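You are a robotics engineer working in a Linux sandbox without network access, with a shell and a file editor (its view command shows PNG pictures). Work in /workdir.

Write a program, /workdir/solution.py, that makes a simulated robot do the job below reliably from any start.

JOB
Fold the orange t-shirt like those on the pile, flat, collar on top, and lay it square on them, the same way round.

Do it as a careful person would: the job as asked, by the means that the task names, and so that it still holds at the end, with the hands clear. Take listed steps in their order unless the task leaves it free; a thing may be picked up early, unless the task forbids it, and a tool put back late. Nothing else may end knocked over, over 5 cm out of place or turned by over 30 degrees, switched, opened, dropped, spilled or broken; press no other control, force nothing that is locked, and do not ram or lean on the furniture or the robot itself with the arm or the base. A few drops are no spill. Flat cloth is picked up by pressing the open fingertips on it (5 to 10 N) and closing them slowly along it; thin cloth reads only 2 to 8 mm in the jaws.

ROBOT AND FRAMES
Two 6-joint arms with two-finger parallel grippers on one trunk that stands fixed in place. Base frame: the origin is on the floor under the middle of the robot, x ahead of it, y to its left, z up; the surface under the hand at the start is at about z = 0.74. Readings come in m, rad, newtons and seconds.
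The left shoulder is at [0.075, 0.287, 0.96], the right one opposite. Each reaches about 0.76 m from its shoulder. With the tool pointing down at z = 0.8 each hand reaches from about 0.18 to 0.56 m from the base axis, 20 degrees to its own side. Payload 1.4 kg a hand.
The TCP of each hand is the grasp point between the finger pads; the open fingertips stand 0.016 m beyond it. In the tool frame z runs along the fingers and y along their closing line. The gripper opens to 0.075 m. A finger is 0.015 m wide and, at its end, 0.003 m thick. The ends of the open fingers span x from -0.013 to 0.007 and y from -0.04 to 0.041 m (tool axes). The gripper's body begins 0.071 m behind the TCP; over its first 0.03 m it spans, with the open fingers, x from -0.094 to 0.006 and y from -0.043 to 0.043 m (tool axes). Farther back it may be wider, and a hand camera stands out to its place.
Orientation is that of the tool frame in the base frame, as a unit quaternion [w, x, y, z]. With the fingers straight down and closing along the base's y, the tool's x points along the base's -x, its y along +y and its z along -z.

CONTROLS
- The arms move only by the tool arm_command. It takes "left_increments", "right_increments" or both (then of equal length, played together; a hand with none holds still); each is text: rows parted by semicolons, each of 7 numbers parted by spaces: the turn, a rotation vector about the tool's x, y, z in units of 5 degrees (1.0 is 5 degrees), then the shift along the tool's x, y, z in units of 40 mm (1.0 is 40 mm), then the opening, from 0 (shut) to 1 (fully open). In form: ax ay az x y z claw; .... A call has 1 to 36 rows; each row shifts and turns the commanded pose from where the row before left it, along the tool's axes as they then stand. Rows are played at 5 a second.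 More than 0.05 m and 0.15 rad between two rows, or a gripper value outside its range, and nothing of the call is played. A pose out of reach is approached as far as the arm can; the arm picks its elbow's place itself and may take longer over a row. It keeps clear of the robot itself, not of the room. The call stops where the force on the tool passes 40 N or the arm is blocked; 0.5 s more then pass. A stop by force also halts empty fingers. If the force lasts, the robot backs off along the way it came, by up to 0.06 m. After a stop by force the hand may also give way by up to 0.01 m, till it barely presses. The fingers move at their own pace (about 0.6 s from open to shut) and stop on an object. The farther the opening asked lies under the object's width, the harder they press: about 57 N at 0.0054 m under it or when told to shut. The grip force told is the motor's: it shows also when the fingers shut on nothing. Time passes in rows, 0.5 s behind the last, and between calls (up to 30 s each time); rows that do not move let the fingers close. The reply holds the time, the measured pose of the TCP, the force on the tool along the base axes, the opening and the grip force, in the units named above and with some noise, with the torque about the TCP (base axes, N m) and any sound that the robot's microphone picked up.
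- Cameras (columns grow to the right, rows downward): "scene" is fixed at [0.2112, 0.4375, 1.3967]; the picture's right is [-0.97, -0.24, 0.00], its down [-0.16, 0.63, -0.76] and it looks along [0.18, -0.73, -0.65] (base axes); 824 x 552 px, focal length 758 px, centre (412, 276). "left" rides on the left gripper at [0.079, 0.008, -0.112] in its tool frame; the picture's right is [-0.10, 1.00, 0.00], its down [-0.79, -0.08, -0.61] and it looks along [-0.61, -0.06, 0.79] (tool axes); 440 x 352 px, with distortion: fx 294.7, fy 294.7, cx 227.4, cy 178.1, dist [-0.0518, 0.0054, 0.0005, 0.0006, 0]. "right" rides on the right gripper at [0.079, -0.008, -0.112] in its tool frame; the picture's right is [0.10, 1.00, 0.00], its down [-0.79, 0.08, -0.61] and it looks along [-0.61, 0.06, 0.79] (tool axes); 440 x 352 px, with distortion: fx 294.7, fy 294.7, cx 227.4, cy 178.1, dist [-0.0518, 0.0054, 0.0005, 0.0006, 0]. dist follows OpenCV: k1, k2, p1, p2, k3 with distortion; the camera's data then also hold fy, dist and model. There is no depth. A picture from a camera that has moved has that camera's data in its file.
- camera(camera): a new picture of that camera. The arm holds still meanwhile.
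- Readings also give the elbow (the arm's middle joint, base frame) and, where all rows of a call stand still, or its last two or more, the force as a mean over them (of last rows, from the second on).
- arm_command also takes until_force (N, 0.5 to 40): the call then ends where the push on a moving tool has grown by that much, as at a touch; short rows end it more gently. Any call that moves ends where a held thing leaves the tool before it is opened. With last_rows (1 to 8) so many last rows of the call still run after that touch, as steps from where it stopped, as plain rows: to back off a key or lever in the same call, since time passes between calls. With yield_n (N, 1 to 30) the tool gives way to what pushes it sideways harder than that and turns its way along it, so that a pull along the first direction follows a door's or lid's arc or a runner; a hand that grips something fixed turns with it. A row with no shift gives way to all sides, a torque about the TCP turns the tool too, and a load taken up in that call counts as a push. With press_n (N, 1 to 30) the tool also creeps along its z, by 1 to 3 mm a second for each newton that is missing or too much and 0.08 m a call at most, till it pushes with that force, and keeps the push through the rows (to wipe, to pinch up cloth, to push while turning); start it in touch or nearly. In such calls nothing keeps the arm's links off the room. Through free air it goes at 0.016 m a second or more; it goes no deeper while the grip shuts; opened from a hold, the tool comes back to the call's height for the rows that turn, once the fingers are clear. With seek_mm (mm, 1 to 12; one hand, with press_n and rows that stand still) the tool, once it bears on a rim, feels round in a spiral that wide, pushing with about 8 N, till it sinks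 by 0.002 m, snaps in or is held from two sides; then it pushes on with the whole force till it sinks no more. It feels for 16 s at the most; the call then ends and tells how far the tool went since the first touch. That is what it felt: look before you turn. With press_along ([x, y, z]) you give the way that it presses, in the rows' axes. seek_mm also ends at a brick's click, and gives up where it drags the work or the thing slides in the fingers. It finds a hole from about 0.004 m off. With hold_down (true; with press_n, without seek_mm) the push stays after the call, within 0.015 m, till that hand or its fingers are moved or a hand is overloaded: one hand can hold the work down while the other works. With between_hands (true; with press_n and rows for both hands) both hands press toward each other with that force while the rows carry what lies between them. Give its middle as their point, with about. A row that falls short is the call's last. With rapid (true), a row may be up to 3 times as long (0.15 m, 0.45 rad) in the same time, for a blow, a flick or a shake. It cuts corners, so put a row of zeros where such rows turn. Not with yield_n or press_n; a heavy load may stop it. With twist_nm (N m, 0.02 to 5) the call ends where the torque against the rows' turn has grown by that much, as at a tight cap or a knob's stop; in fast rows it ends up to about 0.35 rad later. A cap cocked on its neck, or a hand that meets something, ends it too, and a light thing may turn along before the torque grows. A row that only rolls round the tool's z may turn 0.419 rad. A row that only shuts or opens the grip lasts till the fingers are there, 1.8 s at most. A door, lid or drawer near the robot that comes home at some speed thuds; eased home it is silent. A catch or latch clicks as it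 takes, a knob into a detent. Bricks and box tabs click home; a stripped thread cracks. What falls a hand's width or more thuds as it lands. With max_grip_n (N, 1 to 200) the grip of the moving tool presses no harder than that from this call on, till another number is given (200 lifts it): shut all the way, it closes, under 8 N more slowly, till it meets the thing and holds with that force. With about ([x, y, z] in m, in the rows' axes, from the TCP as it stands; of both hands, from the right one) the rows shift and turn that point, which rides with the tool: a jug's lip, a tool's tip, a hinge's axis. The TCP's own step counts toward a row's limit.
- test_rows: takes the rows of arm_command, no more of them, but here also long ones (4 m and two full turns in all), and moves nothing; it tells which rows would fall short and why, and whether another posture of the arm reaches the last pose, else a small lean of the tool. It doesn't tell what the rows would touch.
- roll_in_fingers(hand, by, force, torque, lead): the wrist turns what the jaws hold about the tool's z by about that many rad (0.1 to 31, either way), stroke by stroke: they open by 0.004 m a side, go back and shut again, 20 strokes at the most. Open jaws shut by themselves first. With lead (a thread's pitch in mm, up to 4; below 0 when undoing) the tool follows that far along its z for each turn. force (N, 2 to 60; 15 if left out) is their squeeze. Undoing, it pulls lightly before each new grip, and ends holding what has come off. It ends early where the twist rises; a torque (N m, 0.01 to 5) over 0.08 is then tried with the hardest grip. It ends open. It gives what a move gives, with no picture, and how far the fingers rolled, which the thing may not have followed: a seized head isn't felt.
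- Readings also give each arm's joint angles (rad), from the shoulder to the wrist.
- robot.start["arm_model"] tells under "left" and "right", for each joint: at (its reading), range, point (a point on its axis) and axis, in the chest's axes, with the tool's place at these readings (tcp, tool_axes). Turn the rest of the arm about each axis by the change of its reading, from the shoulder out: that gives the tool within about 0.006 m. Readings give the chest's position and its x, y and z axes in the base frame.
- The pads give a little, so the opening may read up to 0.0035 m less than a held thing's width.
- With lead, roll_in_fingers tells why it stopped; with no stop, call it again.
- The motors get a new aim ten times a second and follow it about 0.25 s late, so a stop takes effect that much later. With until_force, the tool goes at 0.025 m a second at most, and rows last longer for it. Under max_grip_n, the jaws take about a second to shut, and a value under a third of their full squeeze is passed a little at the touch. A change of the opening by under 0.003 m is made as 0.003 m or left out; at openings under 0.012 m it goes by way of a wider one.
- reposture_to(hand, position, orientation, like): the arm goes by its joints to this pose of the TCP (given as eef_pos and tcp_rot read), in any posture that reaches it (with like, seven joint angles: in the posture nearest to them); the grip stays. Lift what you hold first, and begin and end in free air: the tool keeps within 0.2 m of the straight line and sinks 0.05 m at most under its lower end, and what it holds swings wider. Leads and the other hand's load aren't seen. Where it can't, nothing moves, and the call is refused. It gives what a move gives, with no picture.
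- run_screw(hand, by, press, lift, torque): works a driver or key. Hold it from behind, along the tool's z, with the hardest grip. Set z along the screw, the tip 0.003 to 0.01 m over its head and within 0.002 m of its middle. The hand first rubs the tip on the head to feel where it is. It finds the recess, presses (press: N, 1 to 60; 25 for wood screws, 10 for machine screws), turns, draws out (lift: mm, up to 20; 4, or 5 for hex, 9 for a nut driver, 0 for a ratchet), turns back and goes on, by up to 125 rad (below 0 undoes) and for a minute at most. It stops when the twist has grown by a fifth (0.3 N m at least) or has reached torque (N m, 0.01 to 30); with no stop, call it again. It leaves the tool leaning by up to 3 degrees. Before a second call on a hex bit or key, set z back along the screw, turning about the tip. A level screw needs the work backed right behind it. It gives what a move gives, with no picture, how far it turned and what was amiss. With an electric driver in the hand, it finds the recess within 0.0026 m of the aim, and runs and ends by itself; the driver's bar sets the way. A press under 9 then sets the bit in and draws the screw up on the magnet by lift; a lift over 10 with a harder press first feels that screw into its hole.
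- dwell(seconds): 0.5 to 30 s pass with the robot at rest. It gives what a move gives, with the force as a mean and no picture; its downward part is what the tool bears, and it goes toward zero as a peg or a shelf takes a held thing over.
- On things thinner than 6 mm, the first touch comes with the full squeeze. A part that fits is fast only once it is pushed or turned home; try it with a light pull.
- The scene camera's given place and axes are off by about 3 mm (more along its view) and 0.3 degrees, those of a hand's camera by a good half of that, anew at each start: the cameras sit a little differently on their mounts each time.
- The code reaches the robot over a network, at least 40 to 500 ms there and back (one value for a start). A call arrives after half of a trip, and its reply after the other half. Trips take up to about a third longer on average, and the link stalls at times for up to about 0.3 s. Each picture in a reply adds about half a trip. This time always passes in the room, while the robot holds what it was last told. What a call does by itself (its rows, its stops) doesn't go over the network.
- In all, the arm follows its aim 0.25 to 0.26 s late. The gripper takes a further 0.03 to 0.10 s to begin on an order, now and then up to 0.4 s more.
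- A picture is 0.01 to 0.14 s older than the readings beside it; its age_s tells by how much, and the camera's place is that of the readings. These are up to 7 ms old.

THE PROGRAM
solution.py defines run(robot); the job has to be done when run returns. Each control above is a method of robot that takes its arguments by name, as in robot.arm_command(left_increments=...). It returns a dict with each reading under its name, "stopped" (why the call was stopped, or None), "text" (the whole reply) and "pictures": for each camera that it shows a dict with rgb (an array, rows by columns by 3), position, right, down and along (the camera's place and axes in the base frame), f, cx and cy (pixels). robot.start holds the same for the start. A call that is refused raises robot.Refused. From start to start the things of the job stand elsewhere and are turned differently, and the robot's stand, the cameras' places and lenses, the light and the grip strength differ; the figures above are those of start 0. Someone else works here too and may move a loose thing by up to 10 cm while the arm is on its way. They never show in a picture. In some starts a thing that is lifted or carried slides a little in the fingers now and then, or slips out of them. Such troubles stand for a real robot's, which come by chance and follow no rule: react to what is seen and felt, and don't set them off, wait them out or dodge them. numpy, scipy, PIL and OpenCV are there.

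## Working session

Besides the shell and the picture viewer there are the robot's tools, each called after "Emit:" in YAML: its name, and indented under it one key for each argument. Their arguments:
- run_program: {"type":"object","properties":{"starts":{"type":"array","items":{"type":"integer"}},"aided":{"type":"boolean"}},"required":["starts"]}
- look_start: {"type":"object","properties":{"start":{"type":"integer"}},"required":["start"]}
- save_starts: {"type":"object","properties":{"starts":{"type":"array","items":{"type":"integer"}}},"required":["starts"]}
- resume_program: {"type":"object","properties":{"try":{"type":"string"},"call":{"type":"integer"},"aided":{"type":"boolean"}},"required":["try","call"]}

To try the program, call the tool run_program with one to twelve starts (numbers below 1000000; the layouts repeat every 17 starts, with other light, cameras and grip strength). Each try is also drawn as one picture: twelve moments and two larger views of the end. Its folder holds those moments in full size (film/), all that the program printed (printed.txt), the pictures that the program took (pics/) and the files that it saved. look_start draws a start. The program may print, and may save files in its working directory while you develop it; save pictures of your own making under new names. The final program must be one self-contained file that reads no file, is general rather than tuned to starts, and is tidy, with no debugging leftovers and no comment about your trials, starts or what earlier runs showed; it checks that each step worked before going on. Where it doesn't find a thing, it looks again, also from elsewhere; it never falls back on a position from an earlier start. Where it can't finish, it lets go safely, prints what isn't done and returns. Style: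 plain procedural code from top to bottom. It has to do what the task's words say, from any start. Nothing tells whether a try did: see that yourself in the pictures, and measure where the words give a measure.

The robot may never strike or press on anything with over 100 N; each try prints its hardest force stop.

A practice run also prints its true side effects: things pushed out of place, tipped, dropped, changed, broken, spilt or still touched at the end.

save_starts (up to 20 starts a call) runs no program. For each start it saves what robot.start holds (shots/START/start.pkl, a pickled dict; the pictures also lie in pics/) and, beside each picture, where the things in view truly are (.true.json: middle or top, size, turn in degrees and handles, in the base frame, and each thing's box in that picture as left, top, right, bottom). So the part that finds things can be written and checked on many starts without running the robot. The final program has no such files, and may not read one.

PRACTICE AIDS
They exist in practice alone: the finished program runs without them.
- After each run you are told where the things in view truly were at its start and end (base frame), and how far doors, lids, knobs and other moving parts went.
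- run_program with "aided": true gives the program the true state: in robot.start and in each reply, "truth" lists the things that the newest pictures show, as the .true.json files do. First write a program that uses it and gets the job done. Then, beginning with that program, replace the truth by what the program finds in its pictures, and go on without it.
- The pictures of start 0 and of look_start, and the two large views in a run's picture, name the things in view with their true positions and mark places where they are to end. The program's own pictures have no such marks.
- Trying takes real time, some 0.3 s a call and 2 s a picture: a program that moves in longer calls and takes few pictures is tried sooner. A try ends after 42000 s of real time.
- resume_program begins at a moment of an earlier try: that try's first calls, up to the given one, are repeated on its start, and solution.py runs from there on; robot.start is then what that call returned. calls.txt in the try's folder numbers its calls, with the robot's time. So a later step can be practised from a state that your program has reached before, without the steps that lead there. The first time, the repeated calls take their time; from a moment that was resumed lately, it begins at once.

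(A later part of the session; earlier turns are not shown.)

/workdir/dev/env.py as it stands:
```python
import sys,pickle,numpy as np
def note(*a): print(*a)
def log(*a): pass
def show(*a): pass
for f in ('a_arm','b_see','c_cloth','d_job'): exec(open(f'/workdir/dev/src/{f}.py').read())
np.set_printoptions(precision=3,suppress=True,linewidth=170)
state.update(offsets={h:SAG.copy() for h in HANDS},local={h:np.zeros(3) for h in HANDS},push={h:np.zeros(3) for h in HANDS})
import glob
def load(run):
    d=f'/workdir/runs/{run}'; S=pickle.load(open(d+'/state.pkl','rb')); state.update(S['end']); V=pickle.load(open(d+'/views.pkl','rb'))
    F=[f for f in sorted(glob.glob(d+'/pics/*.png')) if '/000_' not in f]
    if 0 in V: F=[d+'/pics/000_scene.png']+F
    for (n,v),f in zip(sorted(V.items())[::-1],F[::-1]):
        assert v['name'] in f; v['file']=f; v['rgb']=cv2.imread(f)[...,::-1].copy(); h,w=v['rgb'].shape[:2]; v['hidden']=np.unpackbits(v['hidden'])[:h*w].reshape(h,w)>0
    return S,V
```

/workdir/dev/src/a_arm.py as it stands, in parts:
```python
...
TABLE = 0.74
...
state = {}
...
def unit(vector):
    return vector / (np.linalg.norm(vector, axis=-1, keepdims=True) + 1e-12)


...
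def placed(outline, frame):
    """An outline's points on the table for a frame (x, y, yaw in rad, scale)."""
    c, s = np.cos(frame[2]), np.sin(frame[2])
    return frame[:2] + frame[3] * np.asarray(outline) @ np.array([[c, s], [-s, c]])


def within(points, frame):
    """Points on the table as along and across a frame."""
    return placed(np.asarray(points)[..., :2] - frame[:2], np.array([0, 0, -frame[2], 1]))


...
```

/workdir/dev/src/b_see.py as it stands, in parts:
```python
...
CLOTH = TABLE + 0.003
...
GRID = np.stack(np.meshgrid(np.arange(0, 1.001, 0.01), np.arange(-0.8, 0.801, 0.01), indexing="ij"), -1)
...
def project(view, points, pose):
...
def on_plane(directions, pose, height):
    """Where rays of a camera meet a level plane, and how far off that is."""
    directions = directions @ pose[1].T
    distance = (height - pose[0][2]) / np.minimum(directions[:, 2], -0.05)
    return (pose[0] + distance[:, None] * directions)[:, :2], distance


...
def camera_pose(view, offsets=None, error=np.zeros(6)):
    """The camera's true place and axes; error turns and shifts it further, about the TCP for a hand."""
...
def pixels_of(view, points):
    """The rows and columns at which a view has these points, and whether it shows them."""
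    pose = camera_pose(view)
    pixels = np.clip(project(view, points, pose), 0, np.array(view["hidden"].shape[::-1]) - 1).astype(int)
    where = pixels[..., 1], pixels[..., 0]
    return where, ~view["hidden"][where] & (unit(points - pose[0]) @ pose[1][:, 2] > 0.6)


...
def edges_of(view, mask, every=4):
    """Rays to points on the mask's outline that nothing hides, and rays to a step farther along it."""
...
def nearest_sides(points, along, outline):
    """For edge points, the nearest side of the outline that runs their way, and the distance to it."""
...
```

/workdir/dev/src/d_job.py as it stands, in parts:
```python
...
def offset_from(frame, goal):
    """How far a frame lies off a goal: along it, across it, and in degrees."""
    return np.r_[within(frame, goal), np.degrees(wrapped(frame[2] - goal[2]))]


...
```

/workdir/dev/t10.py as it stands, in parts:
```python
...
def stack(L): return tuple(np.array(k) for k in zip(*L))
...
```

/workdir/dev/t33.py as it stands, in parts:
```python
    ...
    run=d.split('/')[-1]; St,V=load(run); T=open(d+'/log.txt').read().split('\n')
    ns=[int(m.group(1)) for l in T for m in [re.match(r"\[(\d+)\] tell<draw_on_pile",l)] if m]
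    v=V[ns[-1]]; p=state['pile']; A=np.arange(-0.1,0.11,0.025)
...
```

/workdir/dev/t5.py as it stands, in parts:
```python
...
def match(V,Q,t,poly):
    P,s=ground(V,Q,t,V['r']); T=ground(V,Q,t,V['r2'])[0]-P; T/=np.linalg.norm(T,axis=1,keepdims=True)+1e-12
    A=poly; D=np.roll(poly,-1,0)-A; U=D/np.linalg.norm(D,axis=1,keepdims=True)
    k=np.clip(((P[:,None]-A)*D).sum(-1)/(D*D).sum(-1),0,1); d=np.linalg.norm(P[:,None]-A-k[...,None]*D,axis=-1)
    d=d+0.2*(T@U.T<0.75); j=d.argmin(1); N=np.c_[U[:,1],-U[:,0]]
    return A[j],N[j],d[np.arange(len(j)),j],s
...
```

```bash
cd /workdir/dev && cat > t34.py <<'E'
# t34.py out run:call ... : settle views with the outline (before: cyan; after correction: yellow)
from env import *
ims=[]
for a in sys.argv[2:]:
    run,n=a.split(':'); n=int(n); S,V=load(run); v=V[n]; st=S[n][1] or S[n][0]; state.update(st); sh=st['shirt']; im=v['rgb'].copy()
    o=placed(sh['outline'],sh['frame']); pts=np.vstack([np.linspace(a,b,30) for a,b in zip(o,np.roll(o,-1,0))]); pts=np.c_[pts,np.full(len(pts),CLOTH)]
    for e,c in ((np.zeros(6),(0,255,255)),(np.r_[0,0,0,st['local'][v['name']]],(255,255,0))):
        for q in project(v,pts,camera_pose(v,error=e)): cv2.circle(im,tuple(np.clip(q,-999,999).astype(int).tolist()),1,c,-1)
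    cv2.putText(im,a,(4,14),0,0.5,(255,255,0),1,cv2.LINE_AA); ims.append(im[...,::-1])
cols=3; rows=[np.hstack(ims[i:i+cols]) for i in range(0,len(ims),cols)]; W=max(r.shape[1] for r in rows)
cv2.imwrite(sys.argv[1],np.vstack([np.pad(r,((0,0),(0,W-r.shape[1]),(0,0))) for r in rows]))
E
for r in 072_start44 072_start47 070_start44 071_start44 071_start47 070_start47; do echo $r $(grep -A1 "settle<fold_side.*right" ../runs/$r/log.txt | sed 's/settle<.*//; s/## settle right//' | tr '\n' ' '); done
python3 t34.py /tmp/o.png 072_start44:47 072_start47:47 070_start44:47 071_start44:47 071_start47:47 070_start47:47
```

```text
072_start44 [19] [-4. 1.] 0.99 96 -- [47] [18. 22.] 0.98 57 -- [70] [ 7. 15.] 0.98 63
072_start47 [19] [ 3. -1.] 0.99 111 -- [47] [28. 9.] 0.88 67 -- [71] [15. 0.] 0.98 63
070_start44 [19] [-5. 1.] 0.98 96 -- [47] [20. 21.] 0.98 55 -- [70] [10. 16.] 0.98 61
071_start44 [19] [-5. 0.] 0.99 95 -- [47] [17. 20.] 0.98 58
071_start47 [19] [ 2. -1.] 0.99 112 -- [47] [26. 9.] 0.85 65
070_start47 [19] [ 3. -1.] 0.99 112 -- [47] [27. 6.] 0.8 63
```

View /tmp/o.png

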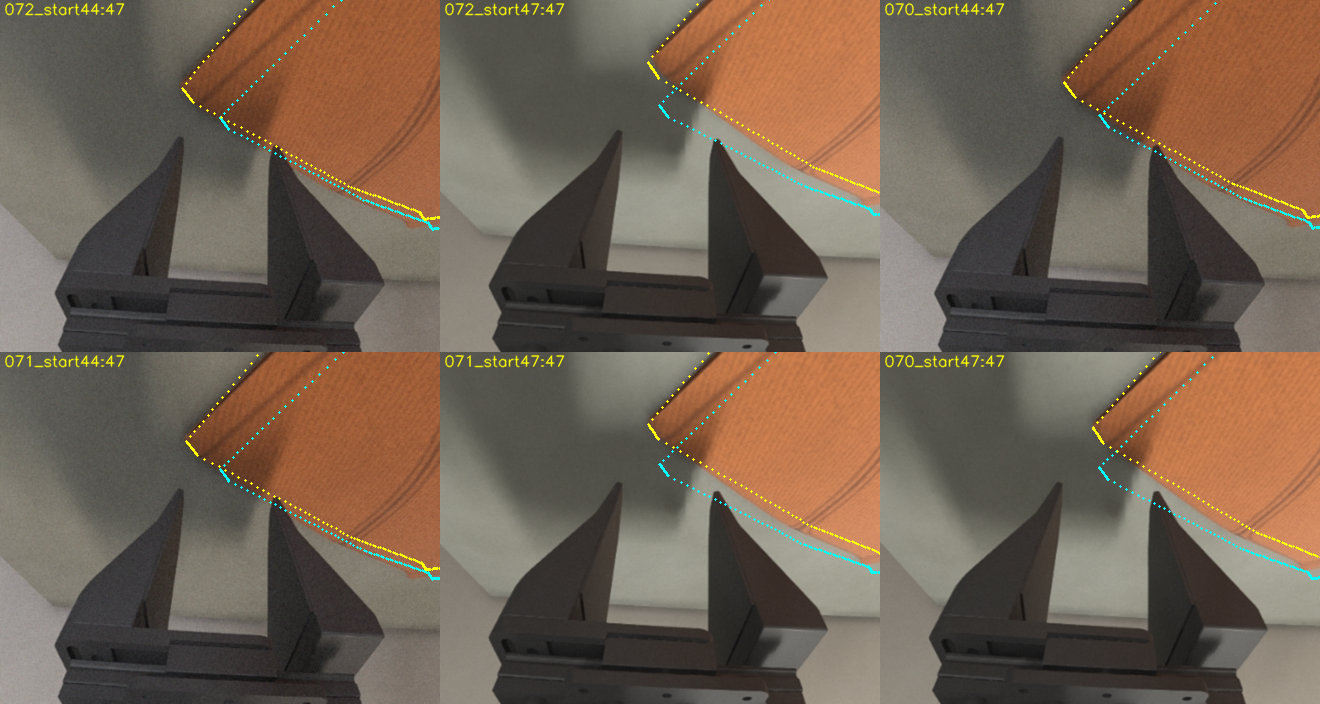

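```bash
cd /workdir/dev && cat > t35.py <<'E'
from env import *
import re
ims=[];S_=440;h=0.15
for run in sys.argv[2:]:
    St,V=load(run); d='/workdir/runs/'+run; T=open(d+'/log.txt').read().split('\n'); L=pickle.load(open(d+'/log.pkl','rb'))
    n=[int(m.group(1)) for l in T for m in [re.match(r"\[(\d+)\] look_at<find_pile",l)] if m][-1]; v=V[n]
    b=[t for k,tag,r,c in L if k==n for t in r['truth'] if 'blue' in t['name']][0]; f=np.r_[b['centre'][:2],np.radians(b['yaw']+90),1]
    G=placed(np.stack(np.meshgrid(np.linspace(h,-h,S_),np.linspace(h,-h,S_),indexing='ij'),-1),f)
    pix=project(v,np.concatenate([G,np.full((S_,S_,1),0.778)],-1),camera_pose(v)).astype('f4'); im=cv2.remap(v['rgb'],pix[...,0],pix[...,1],cv2.INTER_CUBIC)
    im=np.clip(im*(255.0/np.percentile(im,90)),0,255).astype('u1')
    r=np.array([[.122,.1075],[.122,-.1075],[-.122,-.1075],[-.122,.1075]])
    cv2.polylines(im,[np.round((h-r[:,::-1])/2/h*S_).astype('i4')],True,(255,255,0),1); ims.append(im[...,::-1])
    print(run,offset_from(state['pile']['frame'],f),state['pile']['outline'][2]*2)
cv2.imwrite(sys.argv[1],np.hstack(ims[:3]))
E
python3 t35.py /tmp/o.png $(cd ../runs; ls -d 072*)
```

```text
072_start22 [ 0.002  0.005 -0.471] [0.226 0.205]
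072_start33 [-0.006 -0.    -0.946] [0.225 0.204]
072_start34 [0.003 0.004 0.475] [0.229 0.205]
072_start35 [-0.013  0.003  1.181] [0.227 0.204]
072_start36 [-0.006  0.002 -1.432] [0.227 0.204]
072_start40 [-0.003 -0.001  0.571] [0.228 0.202]
072_start42 [-0.004  0.009 -1.097] [0.227 0.207]
072_start44 [-0.001  0.008 -1.904] [0.224 0.203]
072_start46 [ 0.005 -0.001 -0.485] [0.225 0.204]
072_start47 [-0.003  0.003  0.098] [0.224 0.202]
072_start48 [0.007 0.001 0.226] [0.224 0.203]
072_start49 [-0.007  0.014  0.227] [0.228 0.205]
```

View /tmp/o.png

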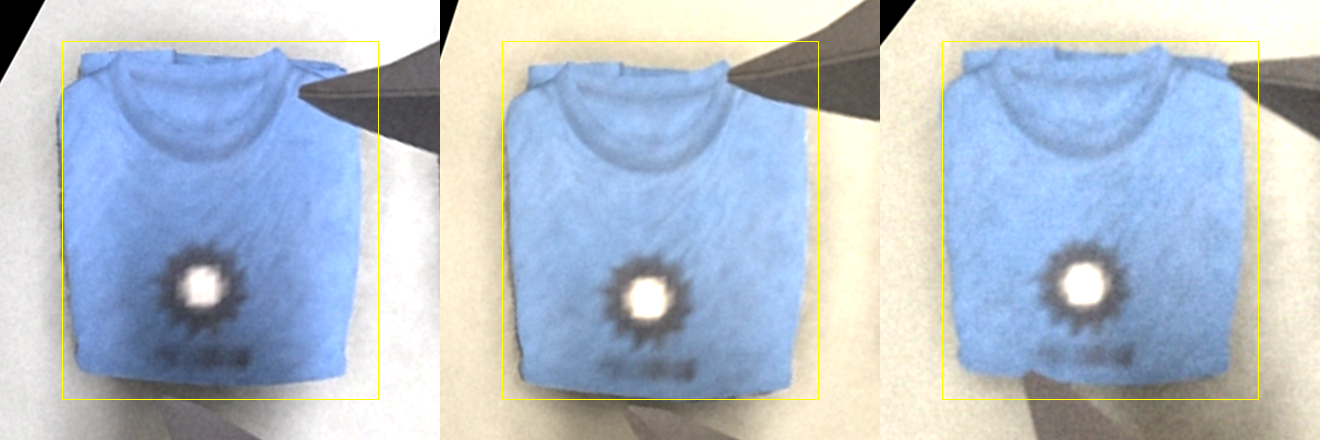

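```bash
cd /workdir/runs && ls 072_start34/film | tail -5; python3 - <<'E'
import cv2
im=cv2.imread('/workdir/runs/072_start34/film.png'); print(im.shape)
E
ls -d 06[4-9]*; for r in 064* 066*; do ls $r/pics/*.png | tail -2; done
```

```text
07_112s.png
08_141s.png
09_150s.png
10_185s.png
11_212s.png
(1000, 1280, 3)
064_start42
065_start22
065_start33
065_start34
065_start35
065_start36
065_start40
065_start42
065_start44
065_start46
065_start47
065_start48
065_start49
066_start33
067_start33
068_start33
069_start33
064_start42/pics/142_left.png
064_start42/pics/143_left.png
066_start33/pics/144_left.png
066_start33/pics/148_left.png
```

View /workdir/runs/072_start34/film.png

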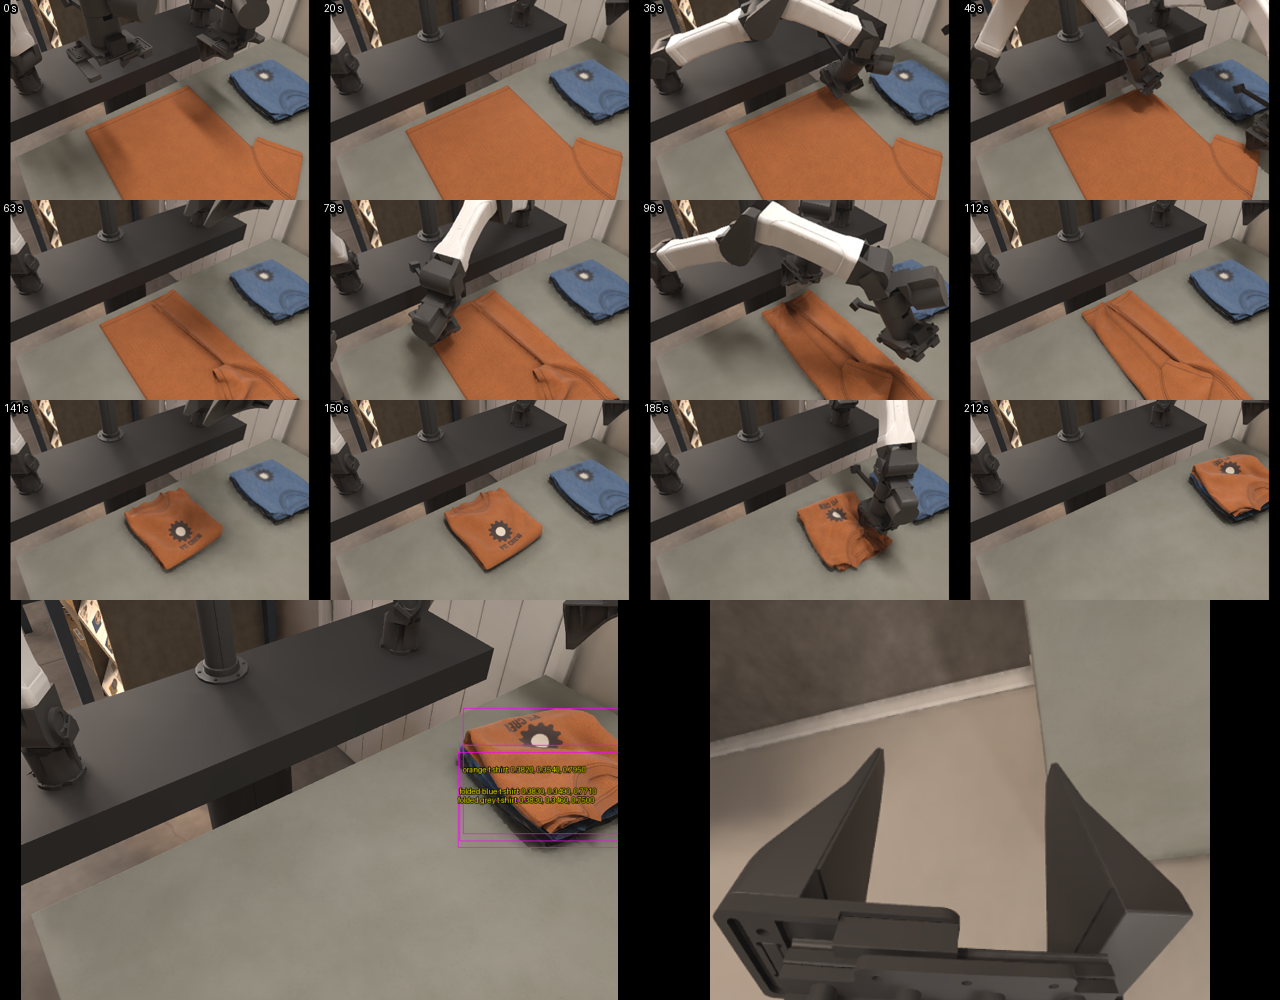

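```bash
cd /workdir/dev && cat fake.py | head -80; cat ed.py
```

```text
# dry run: a stand-in robot that follows commands exactly and draws ideal results, to catch crashes, bad rows and collisions
import sys,os,pickle,numpy as np,cv2
from scipy.spatial.transform import Rotation as Rot
sys.path.insert(0,'/workdir/dev'); from vis0 import truths,project,frame
def RR(q): return Rot.from_quat([*q[1:],q[0]]).as_matrix()
PILES={0:(.383,.349,-5),1:(.422,.395,-4),2:(.388,.411,29),3:(.501,.345,-6),4:(.45,.527,3),5:(.362,.375,0),6:(.526,.375,-25),7:(.435,.427,1),8:(.303,.45,14),9:(.503,.432,22),10:(.535,.381,-18),11:(.399,.404,21),12:(.442,.472,-1),13:(.427,.36,-27),14:(.461,.351,-9),15:(.515,.451,18),16:(.356,.334,-8)}
class Fake:
    Refused=RuntimeError; fake=1
    def __init__(s,i,G):
        s.G=G; s.start=pickle.load(open(f'/workdir/shots/{i}/start.pkl','rb')); s.T=truths(i); s.c={}; s.start['truth']=[]; s.r=dict(s.start); s.r['text']='t: 0'; s.r['pictures']={}
        o,u,v=frame(s.T['orange t-shirt']); s.frame=np.r_[o[:2],np.arctan2(u[1],u[0]),1]; s.form='flat'; s.z=0; p=PILES[i]; s.pile=np.array([p[0],p[1],np.radians(p[2]),1]); s.worst={}
        s.pose={h:(np.array(s.r[h+'_eef_pos']),RR(s.r[h+'_tcp_rot']),0.075) for h in ('left','right')}
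    def arm_command(s,**k):
        r=dict(s.r); r['stopped']=None; G=s.G
        rows={h:k[h+'_increments'].split(';') for h in ('left','right') if h+'_increments' in k}; n=len(next(iter(rows.values()))); assert n<=36 and all(len(v)==n for v in rows.values())
        for j in range(n):
            for h in rows:
                a=np.array(rows[h][j].split(),float); assert np.linalg.norm(a[:3])*np.radians(5)<0.1501 and np.linalg.norm(a[3:6])*0.04<0.0501 and 0<=a[6]<=1,(h,a)
                p,R,_=s.pose[h]; s.pose[h]=(p+R@a[3:6]*0.04,R@Rot.from_rotvec(np.radians(a[:3]*5)).as_matrix(),a[6]*0.075)
            keep=G['state']['local'],G['state']['offsets']; G['state']['local']={h:np.zeros(3) for h in s.pose}; G['state']['offsets']={h:np.zeros(6) for h in s.pose}
            F={h:G['strains'](h,*s.pose[h]) for h in s.pose}; G['state']['local'],G['state']['offsets']=keep
            for key,val in (('arms',G['overlaps'](F['left'][1],F['right'][1]).max()),*[(f'r{q}',max(F[h][0][q] for h in F)) for q in range(6)],('stand',max(F[h][0][6:28].max() for h in F)),('wall',(F['left'][1][0][:,1]+F['left'][1][1]).max()-0.68)):
                if val>s.worst.get(key,(-9,))[0]: s.worst[key]=(round(float(val),3),G['state']['robot'].n+1 if hasattr(G['state']['robot'],'n') else 0)
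        for h in rows:
            p,R,g=s.pose[h]; low=G['tip_of']((p,R,g))[2]; p=p+[0,0,max(0,0.743-low)]; q=Rot.from_matrix(R).as_quat(); r[h+'_eef_pos']=list(p); r[h+'_tcp_rot']=[q[3],*q[:3]]; r[h+'_finger_gap']=max(0.007,g)
        r['t']+=0.2*n+0.7; s.r=r; return r
    def camera(s,camera):
        p=dict(s.start['pictures'][camera]); G=s.G
        if camera!='scene':
            P0,R0,P1,R1=np.array(s.start[camera+'_eef_pos']),RR(s.start[camera+'_tcp_rot']),np.array(s.r[camera+'_eef_pos']),RR(s.r[camera+'_tcp_rot']); Q=R1@R0.T
            p['position']=P1+Q@(p['position']-P0)
            for k in ('right','down','along'): p[k]=Q@p[k]
        im=np.full(p['rgb'].shape,140,'u1'); f,sp,z=G['FORMS'][s.form]; a=np.linspace(0,6.28,12)
        for O,fr,z,c in ((G['folded_outline'](np.array([-.008,-.003,.015])),s.pile,0.773,(70,100,150)),(np.c_[np.cos(a),np.sin(a)]*.028-[.052,0],s.pile,0.78,(60,60,60)),(f(np.zeros(len(sp))),s.frame,z+s.z,(220,120,60))):
            O=np.vstack([np.linspace(a,b,20) for a,b in zip(O,np.roll(O,-1,0))]); W=np.c_[G['placed'](O,fr),np.full(len(O),z)]
            ok=(W-p['position'])@p['along']>0.45*np.linalg.norm(W-p['position'],axis=1)
            if ok.sum()>2: cv2.fillPoly(im,[np.clip(project(p,W[ok]),-5000,5000).astype('i4')],c)
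        p['rgb']=im; return {'pictures':{camera:p}}
def dry(i,quiet):
    G={'__name__':'sol'}
    if quiet: G['print']=lambda *a: (print(*a) if 'EXC' in str(a) or 'ot done' in str(a) or 'rying' in str(a) else None)
    exec(compile(open('/workdir/solution.py').read(),'solution.py','exec'),G); f=Fake(i,G); G['SAG'][:]=0
    def hook(name,after):
        if name not in G: return
        g=G[name]
        def w(*a): r=g(*a); after(*a); return r
        G[name]=w
    def side(shirt,side,*a): f.form='half' if side>0 else 'strip'; f.frame=np.r_[f.frame[:3],1]-[0.008,0,0,0]
    def half(shirt): f.form='folded'; f.frame=np.r_[G['placed']([0.12,0],f.frame),f.frame[2]+np.pi,1]
    def slid(a,b,*c): f.frame=b+(b-a)*[0,0,0,0]+([0.02,0,0.1,0] if abs(G['wrapped'](b[2]-a[2]))>1 else 0)
    def on(*a): f.frame=f.pile+[0,-0.02,0,0]; f.z=0.041
    hook('slide_strip',lambda fr:setattr(f,'frame',np.r_[np.clip(f.frame[0],0.18,0.214),f.frame[1:]])); hook('fold_side',side); hook('fold_in_half',half); hook('slide_folded',slid); hook('draw_on_pile',on); hook('nudge',lambda *a:setattr(f,'frame',f.pile.copy()))
    g=G['work_frame']
    fs=G['fold_side']
    def fs2(shirt,side,goal,*a): fs(shirt,side,goal,*a); f.frame=np.r_[goal[:3],1]-[0.008,0,0,0]
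    G['fold_side']=fs2
    os.chdir('/tmp')
    try: G['run'](f)
    except Exception:
        if not quiet: raise
    print(i,f.form,f"t={f.r['t']:.0f}",{k:v for k,v in f.worst.items() if v[0]>0.003})
if __name__=='__main__':
    L=[int(a) for a in sys.argv[1:]] or range(17)
    for i in L: dry(i,len(L)>1)
A,B,C,D,G=('/workdir/dev/src/'+k for k in('a_arm.py','b_see.py','c_cloth.py','d_job.py','dbg.py'))
def sub(f,a,b):
    s=open(f).read(); assert s.count(a)==1,(f,a,s.count(a)); open(f,'w').write(s.replace(a,b))
def between(f,a,b,new):
    s=open(f).read(); i=s.index(a); j=s.index(b,i) if b else len(s); open(f,'w').write(s[:i]+new+s[j:])
```

```bash
cd /workdir/dev && cat > t36.py <<'E'
from env import *
import re
ims=[]
for d in [k for a in sys.argv[1:] for k in sorted(glob.glob('/workdir/runs/'+a))]:
    run=d.split('/')[-1]; S,V=load(run); T=open(d+'/log.txt').read().split('\n')
    n=[int(m.group(1)) for l in T for m in [re.match(r"\[(\d+)\] tell<draw_on_pile",l)] if m][0]
    v=V[n]; st=S[n][1] or S[n][0]; state.update(st); im=v['rgb'].copy(); out=[]
    for thing,col,z in ((st['shirt'],orange,TABLE+0.012),(st['pile'],blue,TABLE+0.033)):
        o=placed(thing['outline'],thing['frame']); e=edges_of(v,col(v['rgb']),3)
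        pts,_=on_plane(e[0],camera_pose(v),z); miss=nearest_sides(pts,unit(on_plane(e[1],camera_pose(v),z)[0]-pts),o)[1]
        where,shown=pixels_of(v,np.dstack([GRID,np.full(GRID.shape[:2],z)])); inside=(np.abs(within(GRID,thing['frame']))<thing['outline'][2]).all(-1); got=col(v['rgb'])[where]
        out+=[len(miss),round(float(np.mean(miss<0.015)),2) if len(miss) else -1, (shown&inside).sum(), round(float((got&shown&inside).sum()/max(1,((got|inside)&shown).sum())),2)]
        P=np.vstack([np.linspace(a,b,12) for a,b in zip(o,np.roll(o,-1,0))])
        for q in project(v,np.c_[P,np.full(len(P),z)],camera_pose(v)): cv2.circle(im,tuple(np.clip(q,-999,999).astype(int).tolist()),2,(0,255,255),-1)
    print(run,*out); ims.append(im[::2,::2,::-1])
cv2.imwrite('/tmp/o.png',np.vstack([np.hstack(ims[i:i+6]) for i in range(0,12,6)]))
E
python3 t36.py '072*' '071*'
```

```text
072_start22 191 0.58 230 0.84 53 1.0 36 0.82
072_start33 172 0.57 239 0.86 76 0.83 17 0.68
072_start34 202 0.53 229 0.86 64 0.91 20 0.83
072_start35 178 0.58 227 0.85 65 1.0 13 0.52
072_start36 201 0.59 236 0.88 61 0.97 34 0.87
072_start40 187 0.56 240 0.84 70 0.9 15 0.52
072_start42 187 0.6 232 0.86 51 1.0 20 0.62
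072_start44 182 0.51 234 0.84 67 0.78 25 0.67
072_start46 185 0.55 236 0.81 52 1.0 29 0.76
072_start47 195 0.56 236 0.84 70 0.99 16 0.63
072_start48 190 0.61 228 0.87 57 1.0 16 0.57
072_start49 169 0.55 234 0.88 49 1.0 40 0.82
071_start22 180 0.6 228 0.81 53 1.0 36 0.82
071_start33 156 0.65 241 0.91 76 0.87 18 0.65
071_start34 170 0.57 233 0.89 55 1.0 22 0.65
071_start35 164 0.6 229 0.84 0 -1 0 0.0
071_start36 188 0.56 241 0.84 50 1.0 38 0.83
071_start40 176 0.58 239 0.9 69 0.88 15 0.58
071_start42 156 0.48 233 0.85 48 0.4 31 0.74
071_start44 146 0.55 241 0.86 51 1.0 34 0.71
071_start46 174 0.6 240 0.87 60 1.0 27 0.76
071_start47 194 0.58 238 0.8 45 0.93 4 0.5
071_start48 171 0.61 240 0.9 60 0.98 15 0.54
071_start49 152 0.61 234 0.89 47 1.0 45 0.85
```

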